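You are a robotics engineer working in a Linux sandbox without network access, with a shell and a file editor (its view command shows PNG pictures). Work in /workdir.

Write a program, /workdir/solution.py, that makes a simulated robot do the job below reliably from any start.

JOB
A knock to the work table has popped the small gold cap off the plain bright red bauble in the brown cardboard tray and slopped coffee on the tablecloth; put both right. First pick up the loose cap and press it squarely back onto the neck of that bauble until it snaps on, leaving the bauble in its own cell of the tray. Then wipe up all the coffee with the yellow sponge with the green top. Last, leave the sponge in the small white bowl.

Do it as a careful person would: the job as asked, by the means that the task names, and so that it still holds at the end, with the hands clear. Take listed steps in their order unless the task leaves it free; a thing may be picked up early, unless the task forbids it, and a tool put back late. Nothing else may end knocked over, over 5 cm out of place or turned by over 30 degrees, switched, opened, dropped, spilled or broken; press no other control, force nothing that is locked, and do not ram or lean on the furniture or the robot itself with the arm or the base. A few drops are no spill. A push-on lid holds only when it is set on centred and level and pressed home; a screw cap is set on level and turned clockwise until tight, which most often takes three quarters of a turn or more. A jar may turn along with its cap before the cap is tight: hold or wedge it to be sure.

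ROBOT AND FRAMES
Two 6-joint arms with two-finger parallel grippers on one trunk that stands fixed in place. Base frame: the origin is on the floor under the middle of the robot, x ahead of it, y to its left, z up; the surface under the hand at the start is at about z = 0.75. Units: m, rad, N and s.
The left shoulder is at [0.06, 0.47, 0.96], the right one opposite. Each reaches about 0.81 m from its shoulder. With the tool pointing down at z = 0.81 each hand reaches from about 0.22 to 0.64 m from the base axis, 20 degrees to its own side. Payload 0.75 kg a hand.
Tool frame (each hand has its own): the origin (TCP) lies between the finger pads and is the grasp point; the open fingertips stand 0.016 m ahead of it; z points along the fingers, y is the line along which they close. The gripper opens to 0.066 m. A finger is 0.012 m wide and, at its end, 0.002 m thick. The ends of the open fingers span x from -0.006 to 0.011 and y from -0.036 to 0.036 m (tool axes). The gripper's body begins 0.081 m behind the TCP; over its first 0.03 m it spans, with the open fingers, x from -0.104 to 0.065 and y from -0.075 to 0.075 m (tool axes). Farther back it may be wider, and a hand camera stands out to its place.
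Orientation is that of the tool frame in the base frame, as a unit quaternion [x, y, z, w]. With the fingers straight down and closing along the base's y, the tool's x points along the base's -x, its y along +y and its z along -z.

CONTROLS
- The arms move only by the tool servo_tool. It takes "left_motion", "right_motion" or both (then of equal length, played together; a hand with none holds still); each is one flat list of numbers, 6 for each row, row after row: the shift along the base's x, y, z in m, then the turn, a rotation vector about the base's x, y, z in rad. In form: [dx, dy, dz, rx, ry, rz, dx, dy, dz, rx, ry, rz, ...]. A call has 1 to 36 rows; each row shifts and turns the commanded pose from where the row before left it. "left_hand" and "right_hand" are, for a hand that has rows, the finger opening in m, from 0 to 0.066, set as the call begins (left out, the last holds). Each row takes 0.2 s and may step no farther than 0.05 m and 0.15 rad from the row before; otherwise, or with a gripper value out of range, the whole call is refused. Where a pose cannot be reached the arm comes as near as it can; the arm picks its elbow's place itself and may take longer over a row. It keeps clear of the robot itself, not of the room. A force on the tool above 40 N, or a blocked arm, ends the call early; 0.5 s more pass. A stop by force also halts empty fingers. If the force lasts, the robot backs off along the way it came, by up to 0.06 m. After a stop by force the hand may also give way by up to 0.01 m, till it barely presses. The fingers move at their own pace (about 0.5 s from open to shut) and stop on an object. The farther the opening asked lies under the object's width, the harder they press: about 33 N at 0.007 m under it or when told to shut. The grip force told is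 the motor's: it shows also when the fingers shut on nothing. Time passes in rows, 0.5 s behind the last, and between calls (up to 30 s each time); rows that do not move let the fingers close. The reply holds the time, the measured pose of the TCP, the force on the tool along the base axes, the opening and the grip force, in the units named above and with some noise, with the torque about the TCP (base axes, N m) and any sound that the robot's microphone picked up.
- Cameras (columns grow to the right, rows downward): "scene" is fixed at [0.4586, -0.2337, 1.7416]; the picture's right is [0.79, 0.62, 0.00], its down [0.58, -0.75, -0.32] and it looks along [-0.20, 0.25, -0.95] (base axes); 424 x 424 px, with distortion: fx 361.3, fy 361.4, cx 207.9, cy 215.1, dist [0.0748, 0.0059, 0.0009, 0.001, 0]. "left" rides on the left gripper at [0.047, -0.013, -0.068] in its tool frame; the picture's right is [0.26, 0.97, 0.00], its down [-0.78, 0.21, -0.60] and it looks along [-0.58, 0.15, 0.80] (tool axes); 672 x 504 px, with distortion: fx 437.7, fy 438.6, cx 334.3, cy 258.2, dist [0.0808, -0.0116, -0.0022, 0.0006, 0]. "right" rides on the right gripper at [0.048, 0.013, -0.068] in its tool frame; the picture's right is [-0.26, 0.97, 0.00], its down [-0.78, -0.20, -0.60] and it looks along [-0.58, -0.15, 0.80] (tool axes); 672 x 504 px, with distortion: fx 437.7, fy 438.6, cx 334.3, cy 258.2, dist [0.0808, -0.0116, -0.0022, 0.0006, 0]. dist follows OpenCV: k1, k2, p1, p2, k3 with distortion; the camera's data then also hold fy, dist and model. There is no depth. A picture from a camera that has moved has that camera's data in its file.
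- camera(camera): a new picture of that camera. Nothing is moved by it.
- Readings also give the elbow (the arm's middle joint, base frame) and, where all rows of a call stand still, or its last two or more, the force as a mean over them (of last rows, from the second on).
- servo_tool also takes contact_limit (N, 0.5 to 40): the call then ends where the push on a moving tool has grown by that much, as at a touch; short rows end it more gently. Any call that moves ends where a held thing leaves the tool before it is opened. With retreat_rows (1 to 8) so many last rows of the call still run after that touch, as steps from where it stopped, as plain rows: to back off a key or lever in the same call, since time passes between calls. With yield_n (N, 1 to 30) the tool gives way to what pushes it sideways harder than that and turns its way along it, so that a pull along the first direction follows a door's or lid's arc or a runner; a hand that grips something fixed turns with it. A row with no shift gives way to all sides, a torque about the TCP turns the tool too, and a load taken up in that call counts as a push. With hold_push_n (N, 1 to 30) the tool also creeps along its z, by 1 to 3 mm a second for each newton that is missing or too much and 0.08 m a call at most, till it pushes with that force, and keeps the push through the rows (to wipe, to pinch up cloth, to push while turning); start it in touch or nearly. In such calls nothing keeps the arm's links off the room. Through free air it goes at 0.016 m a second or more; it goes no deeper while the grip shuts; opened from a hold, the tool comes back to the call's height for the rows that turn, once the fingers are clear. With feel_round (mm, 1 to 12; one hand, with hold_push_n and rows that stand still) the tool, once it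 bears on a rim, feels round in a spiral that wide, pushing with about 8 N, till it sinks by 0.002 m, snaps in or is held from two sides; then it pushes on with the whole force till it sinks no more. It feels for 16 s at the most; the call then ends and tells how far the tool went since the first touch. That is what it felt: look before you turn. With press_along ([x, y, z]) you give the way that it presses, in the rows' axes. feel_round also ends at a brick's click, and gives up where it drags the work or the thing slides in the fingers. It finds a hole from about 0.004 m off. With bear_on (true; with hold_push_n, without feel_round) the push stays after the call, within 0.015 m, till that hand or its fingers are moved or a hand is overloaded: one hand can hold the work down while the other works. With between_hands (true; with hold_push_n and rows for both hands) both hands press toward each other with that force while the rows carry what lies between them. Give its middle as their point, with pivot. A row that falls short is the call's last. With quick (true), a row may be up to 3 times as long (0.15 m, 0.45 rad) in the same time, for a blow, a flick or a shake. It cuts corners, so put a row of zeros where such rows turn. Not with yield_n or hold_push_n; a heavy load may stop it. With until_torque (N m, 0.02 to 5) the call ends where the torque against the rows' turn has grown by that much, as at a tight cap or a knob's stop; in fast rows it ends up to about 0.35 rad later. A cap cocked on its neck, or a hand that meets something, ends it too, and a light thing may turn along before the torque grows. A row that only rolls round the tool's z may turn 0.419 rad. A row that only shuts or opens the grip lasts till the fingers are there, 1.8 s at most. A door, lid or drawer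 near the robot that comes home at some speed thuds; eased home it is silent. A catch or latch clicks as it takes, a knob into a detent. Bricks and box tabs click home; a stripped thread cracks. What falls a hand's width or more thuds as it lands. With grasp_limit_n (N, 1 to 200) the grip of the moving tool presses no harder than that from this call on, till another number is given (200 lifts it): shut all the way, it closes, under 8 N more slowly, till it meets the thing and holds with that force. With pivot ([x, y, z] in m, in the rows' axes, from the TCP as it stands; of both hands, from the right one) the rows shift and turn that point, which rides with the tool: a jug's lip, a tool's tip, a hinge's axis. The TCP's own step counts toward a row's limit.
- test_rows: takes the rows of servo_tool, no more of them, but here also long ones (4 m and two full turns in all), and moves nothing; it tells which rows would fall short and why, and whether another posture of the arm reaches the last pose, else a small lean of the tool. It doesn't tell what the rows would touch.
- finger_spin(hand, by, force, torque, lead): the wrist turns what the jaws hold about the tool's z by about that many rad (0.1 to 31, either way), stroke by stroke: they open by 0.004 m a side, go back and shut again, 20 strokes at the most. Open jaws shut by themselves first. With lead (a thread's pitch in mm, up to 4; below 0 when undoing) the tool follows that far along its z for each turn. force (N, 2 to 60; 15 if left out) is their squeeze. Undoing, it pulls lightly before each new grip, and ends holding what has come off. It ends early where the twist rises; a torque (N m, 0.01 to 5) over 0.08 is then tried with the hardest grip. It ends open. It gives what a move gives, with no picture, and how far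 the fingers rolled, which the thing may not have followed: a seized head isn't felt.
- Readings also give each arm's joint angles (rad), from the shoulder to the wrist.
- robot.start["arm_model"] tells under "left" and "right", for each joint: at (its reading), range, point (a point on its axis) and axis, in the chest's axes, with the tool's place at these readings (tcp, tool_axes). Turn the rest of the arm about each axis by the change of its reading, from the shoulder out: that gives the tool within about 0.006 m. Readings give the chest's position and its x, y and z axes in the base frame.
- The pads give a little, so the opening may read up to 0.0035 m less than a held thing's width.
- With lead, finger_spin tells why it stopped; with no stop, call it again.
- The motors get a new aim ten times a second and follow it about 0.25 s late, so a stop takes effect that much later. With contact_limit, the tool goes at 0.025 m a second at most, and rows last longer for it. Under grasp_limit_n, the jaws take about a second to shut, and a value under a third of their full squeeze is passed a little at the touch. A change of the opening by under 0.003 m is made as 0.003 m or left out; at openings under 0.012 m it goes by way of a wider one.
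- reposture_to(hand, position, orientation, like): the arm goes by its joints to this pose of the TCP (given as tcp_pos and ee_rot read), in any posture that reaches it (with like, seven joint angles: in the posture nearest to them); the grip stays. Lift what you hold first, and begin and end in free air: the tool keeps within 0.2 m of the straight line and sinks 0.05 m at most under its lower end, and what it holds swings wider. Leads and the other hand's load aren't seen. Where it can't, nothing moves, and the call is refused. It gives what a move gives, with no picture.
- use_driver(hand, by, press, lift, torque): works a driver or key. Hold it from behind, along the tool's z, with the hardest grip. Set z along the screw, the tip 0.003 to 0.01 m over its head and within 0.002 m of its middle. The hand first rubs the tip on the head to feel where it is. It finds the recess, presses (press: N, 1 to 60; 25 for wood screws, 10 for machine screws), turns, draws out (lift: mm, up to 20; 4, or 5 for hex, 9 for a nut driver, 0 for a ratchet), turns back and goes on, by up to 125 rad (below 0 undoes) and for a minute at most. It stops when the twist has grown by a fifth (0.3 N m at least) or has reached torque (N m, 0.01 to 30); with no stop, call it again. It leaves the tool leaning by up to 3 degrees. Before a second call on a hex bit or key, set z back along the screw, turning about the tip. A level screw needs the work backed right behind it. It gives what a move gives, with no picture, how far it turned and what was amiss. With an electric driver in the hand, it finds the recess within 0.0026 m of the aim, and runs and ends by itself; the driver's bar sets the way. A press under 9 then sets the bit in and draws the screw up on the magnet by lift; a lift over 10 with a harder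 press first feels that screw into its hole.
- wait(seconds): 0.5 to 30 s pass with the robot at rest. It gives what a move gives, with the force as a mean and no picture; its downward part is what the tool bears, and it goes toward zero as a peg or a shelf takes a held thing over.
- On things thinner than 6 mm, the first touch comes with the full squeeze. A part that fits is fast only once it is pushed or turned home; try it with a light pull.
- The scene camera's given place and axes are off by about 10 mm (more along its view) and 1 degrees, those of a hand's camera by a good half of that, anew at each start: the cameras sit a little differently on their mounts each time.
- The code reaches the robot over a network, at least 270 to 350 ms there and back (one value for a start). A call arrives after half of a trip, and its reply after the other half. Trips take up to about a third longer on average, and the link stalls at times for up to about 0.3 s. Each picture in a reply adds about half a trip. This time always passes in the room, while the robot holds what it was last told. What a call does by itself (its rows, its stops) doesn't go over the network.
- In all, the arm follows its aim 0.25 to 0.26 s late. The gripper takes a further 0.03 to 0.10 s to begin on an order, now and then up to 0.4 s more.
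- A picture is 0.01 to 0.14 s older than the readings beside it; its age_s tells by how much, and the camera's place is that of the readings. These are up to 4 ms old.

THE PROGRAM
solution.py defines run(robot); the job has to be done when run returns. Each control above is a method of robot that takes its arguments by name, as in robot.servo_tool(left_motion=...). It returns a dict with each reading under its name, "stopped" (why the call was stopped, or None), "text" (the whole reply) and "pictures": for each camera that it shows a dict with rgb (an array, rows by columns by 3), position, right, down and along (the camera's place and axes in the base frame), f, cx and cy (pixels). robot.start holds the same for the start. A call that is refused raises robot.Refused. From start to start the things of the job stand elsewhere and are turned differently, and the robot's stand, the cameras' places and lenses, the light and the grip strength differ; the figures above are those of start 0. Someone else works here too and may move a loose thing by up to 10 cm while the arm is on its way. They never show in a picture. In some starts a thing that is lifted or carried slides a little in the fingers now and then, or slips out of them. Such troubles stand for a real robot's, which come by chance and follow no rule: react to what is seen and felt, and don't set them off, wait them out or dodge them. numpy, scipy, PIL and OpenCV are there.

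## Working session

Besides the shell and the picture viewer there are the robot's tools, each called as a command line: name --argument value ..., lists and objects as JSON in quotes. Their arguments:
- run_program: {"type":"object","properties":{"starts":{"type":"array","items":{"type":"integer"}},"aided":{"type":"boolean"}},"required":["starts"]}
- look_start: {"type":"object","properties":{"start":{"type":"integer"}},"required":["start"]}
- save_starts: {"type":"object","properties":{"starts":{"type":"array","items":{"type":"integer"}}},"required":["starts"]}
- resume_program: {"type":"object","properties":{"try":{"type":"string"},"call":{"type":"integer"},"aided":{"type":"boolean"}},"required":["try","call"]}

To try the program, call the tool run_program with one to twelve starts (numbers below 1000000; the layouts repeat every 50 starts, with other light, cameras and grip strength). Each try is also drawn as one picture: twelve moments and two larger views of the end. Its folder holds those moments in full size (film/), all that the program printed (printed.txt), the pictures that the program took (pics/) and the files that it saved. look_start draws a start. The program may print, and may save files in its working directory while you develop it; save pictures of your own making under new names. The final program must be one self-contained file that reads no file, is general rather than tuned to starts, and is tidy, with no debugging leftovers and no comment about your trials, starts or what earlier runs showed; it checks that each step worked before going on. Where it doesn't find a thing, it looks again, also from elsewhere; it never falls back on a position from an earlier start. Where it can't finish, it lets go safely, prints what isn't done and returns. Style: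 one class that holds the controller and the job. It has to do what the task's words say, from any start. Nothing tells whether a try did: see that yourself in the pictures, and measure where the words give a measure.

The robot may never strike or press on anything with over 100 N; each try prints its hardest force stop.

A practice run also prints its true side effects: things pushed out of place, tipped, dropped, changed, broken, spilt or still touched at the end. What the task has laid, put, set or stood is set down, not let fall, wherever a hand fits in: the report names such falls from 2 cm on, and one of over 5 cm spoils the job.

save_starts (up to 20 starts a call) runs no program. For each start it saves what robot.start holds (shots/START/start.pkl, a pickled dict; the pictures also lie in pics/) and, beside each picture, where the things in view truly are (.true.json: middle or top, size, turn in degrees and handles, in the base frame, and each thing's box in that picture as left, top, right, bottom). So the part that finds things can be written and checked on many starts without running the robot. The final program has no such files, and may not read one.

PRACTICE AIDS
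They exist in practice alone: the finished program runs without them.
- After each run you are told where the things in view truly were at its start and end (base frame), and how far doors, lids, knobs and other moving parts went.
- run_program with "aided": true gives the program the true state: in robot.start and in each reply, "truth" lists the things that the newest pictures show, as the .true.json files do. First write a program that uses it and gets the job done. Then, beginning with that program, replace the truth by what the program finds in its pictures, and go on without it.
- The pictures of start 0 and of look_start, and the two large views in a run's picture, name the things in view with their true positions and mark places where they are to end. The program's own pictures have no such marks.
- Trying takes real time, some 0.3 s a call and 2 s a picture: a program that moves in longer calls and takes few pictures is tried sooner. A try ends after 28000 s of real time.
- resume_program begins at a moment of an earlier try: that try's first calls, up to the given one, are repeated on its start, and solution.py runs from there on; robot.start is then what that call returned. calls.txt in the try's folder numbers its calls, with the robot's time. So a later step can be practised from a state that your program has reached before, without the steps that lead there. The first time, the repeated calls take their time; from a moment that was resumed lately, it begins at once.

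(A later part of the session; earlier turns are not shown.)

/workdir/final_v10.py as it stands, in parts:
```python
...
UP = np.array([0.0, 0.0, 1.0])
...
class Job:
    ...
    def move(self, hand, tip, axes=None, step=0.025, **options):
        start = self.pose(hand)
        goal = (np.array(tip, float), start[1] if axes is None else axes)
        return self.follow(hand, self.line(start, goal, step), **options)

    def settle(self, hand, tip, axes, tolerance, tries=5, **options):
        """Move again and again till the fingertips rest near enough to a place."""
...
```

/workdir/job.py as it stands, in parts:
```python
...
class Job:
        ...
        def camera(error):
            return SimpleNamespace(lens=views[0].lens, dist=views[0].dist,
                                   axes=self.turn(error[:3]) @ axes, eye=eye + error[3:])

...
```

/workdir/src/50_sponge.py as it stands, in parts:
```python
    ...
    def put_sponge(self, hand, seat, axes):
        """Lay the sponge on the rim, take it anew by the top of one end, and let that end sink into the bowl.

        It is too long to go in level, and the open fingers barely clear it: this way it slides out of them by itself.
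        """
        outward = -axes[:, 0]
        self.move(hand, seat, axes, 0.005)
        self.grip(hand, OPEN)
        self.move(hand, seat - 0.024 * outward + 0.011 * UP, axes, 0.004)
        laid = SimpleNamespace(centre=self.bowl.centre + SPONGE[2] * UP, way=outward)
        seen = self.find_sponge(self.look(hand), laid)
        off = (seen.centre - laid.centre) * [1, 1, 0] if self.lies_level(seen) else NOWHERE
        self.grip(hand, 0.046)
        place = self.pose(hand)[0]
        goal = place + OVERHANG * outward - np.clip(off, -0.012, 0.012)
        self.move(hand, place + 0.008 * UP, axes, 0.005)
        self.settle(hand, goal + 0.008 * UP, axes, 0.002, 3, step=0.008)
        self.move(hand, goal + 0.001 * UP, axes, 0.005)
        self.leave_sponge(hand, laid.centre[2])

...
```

resume_program --try "123_start445" --call 113 --aided true

```text
start 445: the program ran to its end; ended at 271 s after 2 calls; force stops 0; side effects: sponge is still touched; picture: runs/126_start445/film.png
truly, at the start (base frame, m): plain bauble middle [0.424, 0.328, 0.786], turned -90.0 degrees; sponge middle [0.373, -0.165, 0.766]; weighing bowl middle [0.514, -0.217, 0.774], turned -4.0 degrees; bauble cap middle [0.496, 0.328, 0.823], turned -90.0 degrees; bauble cap middle [0.496, 0.256, 0.823], turned -90.0 degrees; bauble cap middle [0.424, 0.256, 0.823], turned -90.0 degrees; plain bauble middle [0.496, 0.328, 0.786], turned -90.0 degrees; engraver switch middle [0.684, 0.337, 0.95], slid to 0.0 (shut 0.0, open 0.014); plain bauble middle [0.496, 0.256, 0.786], turned -90.0 degrees; bauble cap middle [0.496, 0.184, 0.823], turned -90.0 degrees; plain bauble middle [0.424, 0.256, 0.786], turned -90.0 degrees; bauble cap middle [0.424, 0.184, 0.823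], turned -90.0 degrees; bauble cap middle [0.424, 0.112, 0.823], turned -90.0 degrees; plain bauble middle [0.496, 0.184, 0.786], turned -90.0 degrees; bauble cap middle [0.34, 0.07, 0.759], turned -90.0 degrees; plain bauble middle [0.424, 0.184, 0.786], turned -90.0 degrees
truly, at the end (base frame, m): plain bauble middle [0.423, 0.329, 0.786], turned -90.0 degrees; sponge middle [0.532, -0.205, 0.816]; weighing bowl middle [0.526, -0.201, 0.774], turned -13.0 degrees; transfer sheet middle [0.62, -0.23, 0.751], its own corners [[0.575, -0.185, 0.75], [0.575, -0.275, 0.75], [0.665, -0.275, 0.75], [0.665, -0.185, 0.75]], 100% lying open; kitchen scale tare button middle [0.589, -0.105, 0.769], slid to -0.0 (shut 0.0, open 0.002); rubber stamp middle [0.59, -0.34, 0.789], turned -90.0 degrees; kitchen scale middle [0.675, -0.05, 0.759], turned -90.0 degrees; ink pad middle [0.73, -0.34, 0.758], turned -90.0 degrees; gift card middle [0.595, -0.46, 0.75], turned -90.0 degrees; fillable bauble middle [0.81, -0.2, 0.773], turned -90.0 degrees; wooden ring stand middle [0.81, -0.2, 0.757], turned -90.0 degrees; bauble cap middle [0.423, 0.33, 0.823], turned -89.0 degrees; bauble cap middle [0.424, 0.112, 0.823], turned -90.0 degrees; plain bauble middle [0.424, 0.112, 0.786], turned -90.0 degrees; bauble cap middle [0.496, 0.328, 0.823], turned -90.0 degrees; bauble cap middle [0.424, 0.256, 0.823], turned -90.0 degrees
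truly, parts that move: engraver switch slides from 0 (shut) to 14 (open) mm: 0 at the start, 0 to 0 on the way, 0 at the end; kitchen scale tare button slides from 0 (shut) to 2 (open) mm: -0 at the start, -0 to -0 on the way, -0 at the end
tcp [0.5158, -0.2115, 0.8436] rot [-0.25, 0.968, 0.004, 0.001] w 0.0464 g 2.9 stopped None
right [{'name': 'sponge', 'centre': [0.532, -0.205, 0.816]}, {'name': 'weighing bowl', 'centre': [0.526, -0.201, 0.774], 'yaw': -13.0, 'tilt': 0}]
scene [{'name': 'sponge', 'centre': [0.532, -0.205, 0.816]}, {'name': 'weighing bowl', 'centre': [0.526, -0.201, 0.774], 'yaw': -13.0, 'tilt': 0}]
```

resume_program --try "123_start445" --call 115 --aided true

```text
start 445: the program ran to its end; ended at 276 s after 2 calls; force stops 0; side effects: sponge is still touched; picture: runs/127_start445/film.png
truly, at the start (base frame, m): plain bauble middle [0.424, 0.328, 0.786], turned -90.0 degrees; sponge middle [0.373, -0.165, 0.766]; weighing bowl middle [0.514, -0.217, 0.774], turned -4.0 degrees; bauble cap middle [0.496, 0.328, 0.823], turned -90.0 degrees; bauble cap middle [0.496, 0.256, 0.823], turned -90.0 degrees; bauble cap middle [0.424, 0.256, 0.823], turned -90.0 degrees; plain bauble middle [0.496, 0.328, 0.786], turned -90.0 degrees; engraver switch middle [0.684, 0.337, 0.95], slid to 0.0 (shut 0.0, open 0.014); plain bauble middle [0.496, 0.256, 0.786], turned -90.0 degrees; bauble cap middle [0.496, 0.184, 0.823], turned -90.0 degrees; plain bauble middle [0.424, 0.256, 0.786], turned -90.0 degrees; bauble cap middle [0.424, 0.184, 0.823], turned -90.0 degrees; bauble cap middle [0.424, 0.112, 0.823], turned -90.0 degrees; plain bauble middle [0.496, 0.184, 0.786], turned -90.0 degrees; bauble cap middle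 [0.34, 0.07, 0.759], turned -90.0 degrees; plain bauble middle [0.424, 0.184, 0.786], turned -90.0 degrees
truly, at the end (base frame, m): plain bauble middle [0.423, 0.329, 0.786], turned -90.0 degrees; sponge middle [0.533, -0.204, 0.815]; weighing bowl middle [0.526, -0.201, 0.774], turned -13.0 degrees; transfer sheet middle [0.62, -0.23, 0.751], its own corners [[0.575, -0.185, 0.75], [0.575, -0.275, 0.75], [0.665, -0.275, 0.75], [0.665, -0.185, 0.75]], 100% lying open; kitchen scale tare button middle [0.589, -0.105, 0.769], slid to -0.0 (shut 0.0, open 0.002); rubber stamp middle [0.59, -0.34, 0.789], turned -90.0 degrees; kitchen scale middle [0.675, -0.05, 0.759], turned -90.0 degrees; ink pad middle [0.73, -0.34, 0.758], turned -90.0 degrees; gift card middle [0.595, -0.46, 0.75], turned -90.0 degrees; fillable bauble middle [0.81, -0.2, 0.773], turned -90.0 degrees; wooden ring stand middle [0.81, -0.2, 0.757], turned -90.0 degrees; bauble cap middle [0.423, 0.33, 0.823], turned -89.0 degrees; bauble cap middle [0.424, 0.112, 0.823], turned -90.0 degrees; plain bauble middle [0.424, 0.112, 0.786], turned -90.0 degrees; bauble cap middle [0.496, 0.328, 0.823], turned -90.0 degrees; bauble cap middle [0.424, 0.256, 0.823], turned -90.0 degrees
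truly, parts that move: engraver switch slides from 0 (shut) to 14 (open) mm: 0 at the start, 0 to 0 on the way, 0 at the end; kitchen scale tare button slides from 0 (shut) to 2 (open) mm: -0 at the start, -0 to -0 on the way, -0 at the end
tcp [0.5164, -0.2111, 0.8422] rot [-0.253, 0.967, 0.005, 0.008] w 0.0464 g 2.9 stopped None
right [{'name': 'sponge', 'centre': [0.533, -0.204, 0.815]}, {'name': 'weighing bowl', 'centre': [0.526, -0.201, 0.774], 'yaw': -13.0, 'tilt': 0}]
scene [{'name': 'sponge', 'centre': [0.533, -0.204, 0.815]}, {'name': 'weighing bowl', 'centre': [0.526, -0.201, 0.774], 'yaw': -13.0, 'tilt': 0}]
```

```bash
cd /workdir; cat > solution.py <<'E'
import numpy as np
def run(robot):
    def tell(tag,r):
        T=robot.camera(camera='right').get('truth',[])
        print(tag,'tcp z %.1f'%(r['right_tcp_pos'][2]*1e3),'w %.1f g %.1f'%(r['right_grip_width']*1e3,r['right_grip_force']),[(t['name'][-6:],t['centre']) for t in T if t['name']=='sponge' or 'bowl' in t['name']],r.get('stopped') or '')
    z=[0.0]*6
    for w in (0.046,0.040,0.034):
        r=robot.servo_tool(right_motion=z*3,right_hand=w); tell('grip %.3f'%w,r); z0=r['right_tcp_pos'][2]; up=0
        for k in range(5):
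            r=robot.servo_tool(right_motion=[0,0,.003,0,0,0]*2+z*3); up+=.006; tell('  up',r)
        r=robot.servo_tool(right_motion=[0,0,-.003,0,0,0]*10+z*3)
        for k in range(4):
            d=z0-r['right_tcp_pos'][2]
            if abs(d)>.001: r=robot.servo_tool(right_motion=[0,0,float(d),0,0,0]+z*3)
        r=robot.servo_tool(right_motion=z*3,right_hand=.066); tell('open',r)
E
```

```text
(no output)
```

resume_program --try "123_start445" --call 110 --aided true

```text
start 445: the program ran to its end; ended at 329 s after 48 calls; force stops 0; side effects: none; picture: runs/128_start445/film.png
truly, at the start (base frame, m): plain bauble middle [0.424, 0.328, 0.786], turned -90.0 degrees; sponge middle [0.373, -0.165, 0.766]; weighing bowl middle [0.514, -0.217, 0.774], turned -4.0 degrees; bauble cap middle [0.496, 0.328, 0.823], turned -90.0 degrees; bauble cap middle [0.496, 0.256, 0.823], turned -90.0 degrees; bauble cap middle [0.424, 0.256, 0.823], turned -90.0 degrees; plain bauble middle [0.496, 0.328, 0.786], turned -90.0 degrees; engraver switch middle [0.684, 0.337, 0.95], slid to 0.0 (shut 0.0, open 0.014); plain bauble middle [0.496, 0.256, 0.786], turned -90.0 degrees; bauble cap middle [0.496, 0.184, 0.823], turned -90.0 degrees; plain bauble middle [0.424, 0.256, 0.786], turned -90.0 degrees; bauble cap middle [0.424, 0.184, 0.823], turned -90.0 degrees; bauble cap middle [0.424, 0.112, 0.823], turned -90.0 degrees; plain bauble middle [0.496, 0.184, 0.786], turned -90.0 degrees; bauble cap middle [0.34, 0.07, 0.759], turned -90.0 degrees; plain bauble middle [0.424, 0.184, 0.786], turned -90.0 degrees
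truly, at the end (base frame, m): plain bauble middle [0.423, 0.329, 0.786], turned -90.0 degrees; sponge middle [0.513, -0.217, 0.801]; weighing bowl middle [0.504, -0.223, 0.774], turned -4.0 degrees; transfer sheet middle [0.62, -0.23, 0.751], its own corners [[0.575, -0.185, 0.75], [0.575, -0.275, 0.75], [0.665, -0.275, 0.75], [0.665, -0.185, 0.75]], 100% lying open; rubber stamp middle [0.59, -0.34, 0.789], turned -90.0 degrees; kitchen scale tare button middle [0.589, -0.105, 0.769], slid to -0.0 (shut 0.0, open 0.002); ink pad middle [0.73, -0.34, 0.758], turned -90.0 degrees; kitchen scale middle [0.675, -0.05, 0.759], turned -90.0 degrees; gift card middle [0.595, -0.46, 0.75], turned -90.0 degrees; fillable bauble middle [0.81, -0.2, 0.773], turned -90.0 degrees; wooden ring stand middle [0.81, -0.2, 0.757], turned -90.0 degrees; bauble cap middle [0.423, 0.33, 0.823], turned -89.0 degrees; bauble cap middle [0.424, 0.112, 0.823], turned -90.0 degrees; plain bauble middle [0.424, 0.112, 0.786], turned -90.0 degrees; bauble cap middle [0.496, 0.328, 0.823], turned -90.0 degrees; bauble cap middle [0.424, 0.256, 0.823], turned -90.0 degrees
truly, parts that move: engraver switch slides from 0 (shut) to 14 (open) mm: 0 at the start, 0 to 0 on the way, 0 at the end; kitchen scale tare button slides from 0 (shut) to 2 (open) mm: -0 at the start, -0 to -0 on the way, -0 at the end; turntable switch slides from 0 (shut) to 14 (open) mm: 0 at the start, 0 to 0 on the way, 0 at the end; heat press switch slides from 0 (shut) to 14 (open) mm: 0 at the start, 0 to 0 on the way, 0 at the end; turntable plate turns from 0 (shut) to 360 (open) degrees: 0 at the start, 0 to 0 on the way, 0 at the end
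grip 0.046 tcp z 839.0 w 46.7 g 3.2 [('sponge', [0.511, -0.218, 0.814]), ('g bowl', [0.514, -0.217, 0.775])] 
  up tcp z 839.9 w 46.7 g 3.1 [('sponge', [0.509, -0.219, 0.815]), ('g bowl', [0.513, -0.217, 0.775])] 
  up tcp z 842.0 w 46.4 g 2.9 [('sponge', [0.508, -0.22, 0.814]), ('g bowl', [0.514, -0.217, 0.774])] 
  up tcp z 845.6 w 46.4 g 2.3 [('sponge', [0.507, -0.22, 0.817]), ('g bowl', [0.514, -0.217, 0.774])] 
  up tcp z 849.2 w 46.4 g 2.2 [('sponge', [0.506, -0.22, 0.821]), ('g bowl', [0.514, -0.217, 0.774])] 
  up tcp z 854.8 w 46.4 g 2.6 [('sponge', [0.506, -0.221, 0.826]), ('g bowl', [0.514, -0.217, 0.774])] 
open tcp z 837.4 w 65.5 g 0.0 [('sponge', [0.515, -0.216, 0.814]), ('g bowl', [0.514, -0.217, 0.774])] 
grip 0.040 tcp z 836.6 w 40.9 g 3.9 [('sponge', [0.514, -0.216, 0.813]), ('g bowl', [0.514, -0.217, 0.774])] 
  up tcp z 836.6 w 40.9 g 4.2 [('sponge', [0.512, -0.217, 0.814]), ('g bowl', [0.513, -0.217, 0.775])] 
  up tcp z 837.0 w 40.9 g 3.9 [('sponge', [0.51, -0.218, 0.815]), ('g bowl', [0.513, -0.218, 0.776])] 
  up tcp z 838.5 w 40.9 g 3.9 [('sponge', [0.509, -0.219, 0.816]), ('g bowl', [0.512, -0.218, 0.776])] 
  up tcp z 840.8 w 40.9 g 3.6 [('sponge', [0.508, -0.219, 0.816]), ('g bowl', [0.511, -0.219, 0.776])] 
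  up tcp z 844.9 w 40.9 g 3.3 [('sponge', [0.507, -0.22, 0.818]), ('g bowl', [0.507, -0.222, 0.774])] 
open tcp z 836.4 w 65.8 g 0.2 [('sponge', [0.514, -0.216, 0.813]), ('g bowl', [0.507, -0.221, 0.774])] 
grip 0.034 tcp z 835.3 w 35.1 g 4.4 [('sponge', [0.515, -0.216, 0.811]), ('g bowl', [0.507, -0.221, 0.774])] 
  up tcp z 835.2 w 35.1 g 4.1 [('sponge', [0.513, -0.217, 0.811]), ('g bowl', [0.507, -0.221, 0.774])] 
  up tcp z 835.8 w 35.1 g 4.5 [('sponge', [0.511, -0.218, 0.811]), ('g bowl', [0.506, -0.222, 0.774])] 
  up tcp z 837.7 w 35.1 g 4.0 [('sponge', [0.51, -0.219, 0.812]), ('g bowl', [0.504, -0.223, 0.774])] 
  up tcp z 840.0 w 35.1 g 3.7 [('sponge', [0.509, -0.219, 0.814]), ('g bowl', [0.504, -0.223, 0.774])] 
  up tcp z 843.1 w 35.1 g 3.8 [('sponge', [0.508, -0.22, 0.816]), ('g bowl', [0.504, -0.223, 0.774])] 
open tcp z 834.4 w 66.1 g 0.1 [('sponge', [0.513, -0.217, 0.801]), ('g bowl', [0.504, -0.223, 0.774])]
```

```bash
cd /workdir && cp -r src src_v10 && python - <<'E'
p='src/50_sponge.py'; s=open(p).read()
old='''        self.move(hand, place + 0.008 * UP, axes, 0.005)
        self.settle(hand, goal + 0.008 * UP, axes, 0.002, 3, step=0.008)
        self.move(hand, goal + 0.001 * UP, axes, 0.005)
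'''
new='''        for stop in (place, goal):
            self.settle(hand, stop + 0.014 * UP, axes, 0.002, 3, step=0.006)
        self.move(hand, goal + 0.001 * UP, axes, 0.005)
'''
assert s.count(old)==1; open(p,'w').write(s.replace(old,new))
E
./build.sh main.py && cp solution.py final_v11.py && python -m py_compile solution.py && diff final_v10.py solution.py
```

```text
1673,1674c1673,1674
<         self.move(hand, place + 0.008 * UP, axes, 0.005)
<         self.settle(hand, goal + 0.008 * UP, axes, 0.002, 3, step=0.008)
---
>         for stop in (place, goal):
>             self.settle(hand, stop + 0.014 * UP, axes, 0.002, 3, step=0.006)
```

run_program --starts '[445,439,452]'

```text
start 445: the program ran to its end; ended at 440 s after 201 calls; force stops 0; side effects: none; picture: runs/129_start445/film.png
truly, at the start (base frame, m): plain bauble middle [0.424, 0.328, 0.786], turned -90.0 degrees; sponge middle [0.373, -0.165, 0.766]; weighing bowl middle [0.514, -0.217, 0.774], turned -4.0 degrees; bauble cap middle [0.496, 0.328, 0.823], turned -90.0 degrees; bauble cap middle [0.496, 0.256, 0.823], turned -90.0 degrees; bauble cap middle [0.424, 0.256, 0.823], turned -90.0 degrees; plain bauble middle [0.496, 0.328, 0.786], turned -90.0 degrees; engraver switch middle [0.684, 0.337, 0.95], slid to 0.0 (shut 0.0, open 0.014); plain bauble middle [0.496, 0.256, 0.786], turned -90.0 degrees; bauble cap middle [0.496, 0.184, 0.823], turned -90.0 degrees; plain bauble middle [0.424, 0.256, 0.786], turned -90.0 degrees; bauble cap middle [0.424, 0.184, 0.823], turned -90.0 degrees; bauble cap middle [0.424, 0.112, 0.823], turned -90.0 degrees; plain bauble middle [0.496, 0.184, 0.786], turned -90.0 degrees; bauble cap middle [0.34, 0.07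, 0.759], turned -90.0 degrees; plain bauble middle [0.424, 0.184, 0.786], turned -90.0 degrees
truly, at the end (base frame, m): plain bauble middle [0.424, 0.328, 0.786], turned -90.0 degrees; sponge middle [0.525, -0.209, 0.8]; weighing bowl middle [0.514, -0.217, 0.774], turned -4.0 degrees; bauble cap middle [0.425, 0.327, 0.823], turned -89.0 degrees; bauble cap middle [0.496, 0.328, 0.823], turned -90.0 degrees; bauble cap middle [0.424, 0.256, 0.823], turned -90.0 degrees; plain bauble middle [0.496, 0.328, 0.786], turned -90.0 degrees; plain bauble middle [0.424, 0.256, 0.786], turned -90.0 degrees; bauble cap middle [0.496, 0.256, 0.823], turned -90.0 degrees; bauble cap middle [0.424, 0.184, 0.823], turned -90.0 degrees; plain bauble middle [0.496, 0.256, 0.786], turned -90.0 degrees; cash box key middle [0.57, -0.673, 0.79], turned to 0.0 degrees (shut 0.0, open 90.0)
truly, parts that move: engraver switch slides from 0 (shut) to 14 (open) mm: 0 at the start, 0 to 0 on the way, 0 at the end; kitchen scale tare button slides from 0 (shut) to 2 (open) mm: -0 at the start, -0 to -0 on the way, -0 at the end; turntable switch slides from 0 (shut) to 14 (open) mm: 0 at the start, 0 to 0 on the way, 0 at the end; turntable plate turns from 0 (shut) to 360 (open) degrees: 0 at the start, 0 to 0 on the way, 0 at the end; cash box lid turns from 0 (shut) to 105 (open) degrees: -0 at the start, -0 to -0 on the way, -0 at the end; cash box key turns from 0 (shut) to 90 (open) degrees: 0 at the start, 0 to 0 on the way, 0 at the end
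Done: cap on, coffee wiped up, sponge in the bowl.

start 439: the program ran to its end; ended at 301 s after 130 calls; force stops 0; side effects: none; picture: runs/129_start439/film.png
truly, at the start (base frame, m): plain bauble middle [0.374, 0.278, 0.786], turned -90.0 degrees; sponge middle [0.277, -0.375, 0.766]; weighing bowl middle [0.437, -0.38, 0.774], turned -128.0 degrees; bauble cap middle [0.374, 0.062, 0.823], turned -90.0 degrees; bauble cap middle [0.374, 0.134, 0.823], turned -90.0 degrees; bauble cap middle [0.374, 0.206, 0.823], turned -90.0 degrees; plain bauble middle [0.374, 0.062, 0.786], turned -90.0 degrees; plain bauble middle [0.374, 0.134, 0.786], turned -90.0 degrees; bauble cap middle [0.446, 0.134, 0.823], turned -90.0 degrees; bauble cap middle [0.29, 0.02, 0.759], turned -90.0 degrees; plain bauble middle [0.374, 0.206, 0.786], turned -90.0 degrees; bauble cap middle [0.446, 0.206, 0.823], turned -90.0 degrees; plain bauble middle [0.446, 0.134, 0.786], turned -90.0 degrees; bauble tray middle [0.41, 0.17, 0.764], turned -90.0 degrees; plain bauble middle [0.446, 0.206, 0.786], turned -90.0 degrees; bauble cap middle [0.446, 0.278, 0.823], turned -90.0 degrees
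truly, at the end (base frame, m): plain bauble middle [0.375, 0.277, 0.786], turned -90.0 degrees; sponge middle [0.449, -0.374, 0.801]; weighing bowl middle [0.437, -0.38, 0.774], turned -128.0 degrees; bauble cap middle [0.375, 0.277, 0.823], turned -89.0 degrees; bauble cap middle [0.446, 0.278, 0.823], turned -90.0 degrees; bauble cap middle [0.374, 0.206, 0.823], turned -90.0 degrees; plain bauble middle [0.446, 0.278, 0.786], turned -90.0 degrees; heat press switch middle [0.534, 0.577, 0.771], slid to 0.0 (shut 0.0, open 0.014); rubber stamp middle [0.54, -0.39, 0.789], turned -90.0 degrees; gift card middle [0.545, -0.51, 0.75], turned -90.0 degrees; white print blank middle [0.545, 0.46, 0.751], turned -90.0 degrees; plain bauble middle [0.374, 0.206, 0.786], turned -90.0 degrees; bauble cap middle [0.446, 0.206, 0.823], turned -90.0 degrees; cash box key middle [0.52, -0.723, 0.79], turned to 0.0 degrees (shut 0.0, open 90.0); plain bauble middle [0.446, 0.206, 0.786], turned -90.0 degrees; engraver switch middle [0.634, 0.287, 0.95], slid to 0.0 (shut 0.0, open 0.014)
truly, parts that move: kitchen scale tare button slides from 0 (shut) to 2 (open) mm: -0 at the start, -0 to -0 on the way, -0 at the end; heat press switch slides from 0 (shut) to 14 (open) mm: 0 at the start, 0 to 0 on the way, 0 at the end; cash box key turns from 0 (shut) to 90 (open) degrees: 0 at the start, 0 to 0 on the way, 0 at the end; engraver switch slides from 0 (shut) to 14 (open) mm: 0 at the start, 0 to 0 on the way, 0 at the end; turntable switch slides from 0 (shut) to 14 (open) mm: 0 at the start, 0 to 0 on the way, 0 at the end; turntable plate turns from 0 (shut) to 360 (open) degrees: 0 at the start, 0 to 0 on the way, 0 at the end; cash box lid turns from 0 (shut) to 105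 (open) degrees: -0 at the start, -0 to -0 on the way, -0 at the end
Done: cap on, coffee wiped up, sponge in the bowl.

start 452: the program ran to its end; ended at 344 s after 157 calls; force stops 0; side effects: none; picture: runs/129_start452/film.png
truly, at the start (base frame, m): plain bauble middle [0.424, 0.228, 0.786], turned -90.0 degrees; sponge middle [0.343, -0.307, 0.766]; weighing bowl middle [0.51, -0.3, 0.774], turned -90.0 degrees; bauble cap middle [0.424, 0.084, 0.823], turned -90.0 degrees; bauble cap middle [0.424, 0.156, 0.823], turned -90.0 degrees; bauble cap middle [0.424, 0.012, 0.823], turned -90.0 degrees; plain bauble middle [0.424, 0.084, 0.786], turned -90.0 degrees; bauble cap middle [0.496, 0.084, 0.823], turned -90.0 degrees; plain bauble middle [0.424, 0.156, 0.786], turned -90.0 degrees; plain bauble middle [0.424, 0.012, 0.786], turned -90.0 degrees; bauble cap middle [0.496, 0.156, 0.823], turned -90.0 degrees; plain bauble middle [0.496, 0.084, 0.786], turned -90.0 degrees; bauble cap middle [0.34, -0.03, 0.759], turned -90.0 degrees; bauble cap middle [0.496, 0.228, 0.823], turned -90.0 degrees; plain bauble middle [0.496, 0.156, 0.786], turned -90.0 degrees; bauble tray middle [0.46, 0.12, 0.764], turned -90.0 degrees
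truly, at the end (base frame, m): plain bauble middle [0.425, 0.227, 0.786], turned -90.0 degrees; sponge middle [0.52, -0.292, 0.8]; weighing bowl middle [0.51, -0.3, 0.774], turned -90.0 degrees; bauble cap middle [0.427, 0.226, 0.823], turned -83.0 degrees; bauble cap middle [0.496, 0.228, 0.823], turned -90.0 degrees; rubber stamp middle [0.59, -0.44, 0.789], turned -90.0 degrees
truly, parts that move: kitchen scale tare button slides from 0 (shut) to 2 (open) mm: -0 at the start, -0 to -0 on the way, -0 at the end; turntable switch slides from 0 (shut) to 14 (open) mm: 0 at the start, 0 to 0 on the way, 0 at the end; turntable plate turns from 0 (shut) to 360 (open) degrees: 0 at the start, 0 to 0 on the way, 0 at the end; cash box lid turns from 0 (shut) to 105 (open) degrees: -0 at the start, -0 to -0 on the way, -0 at the end
Done: cap on, coffee wiped up, sponge in the bowl.
```

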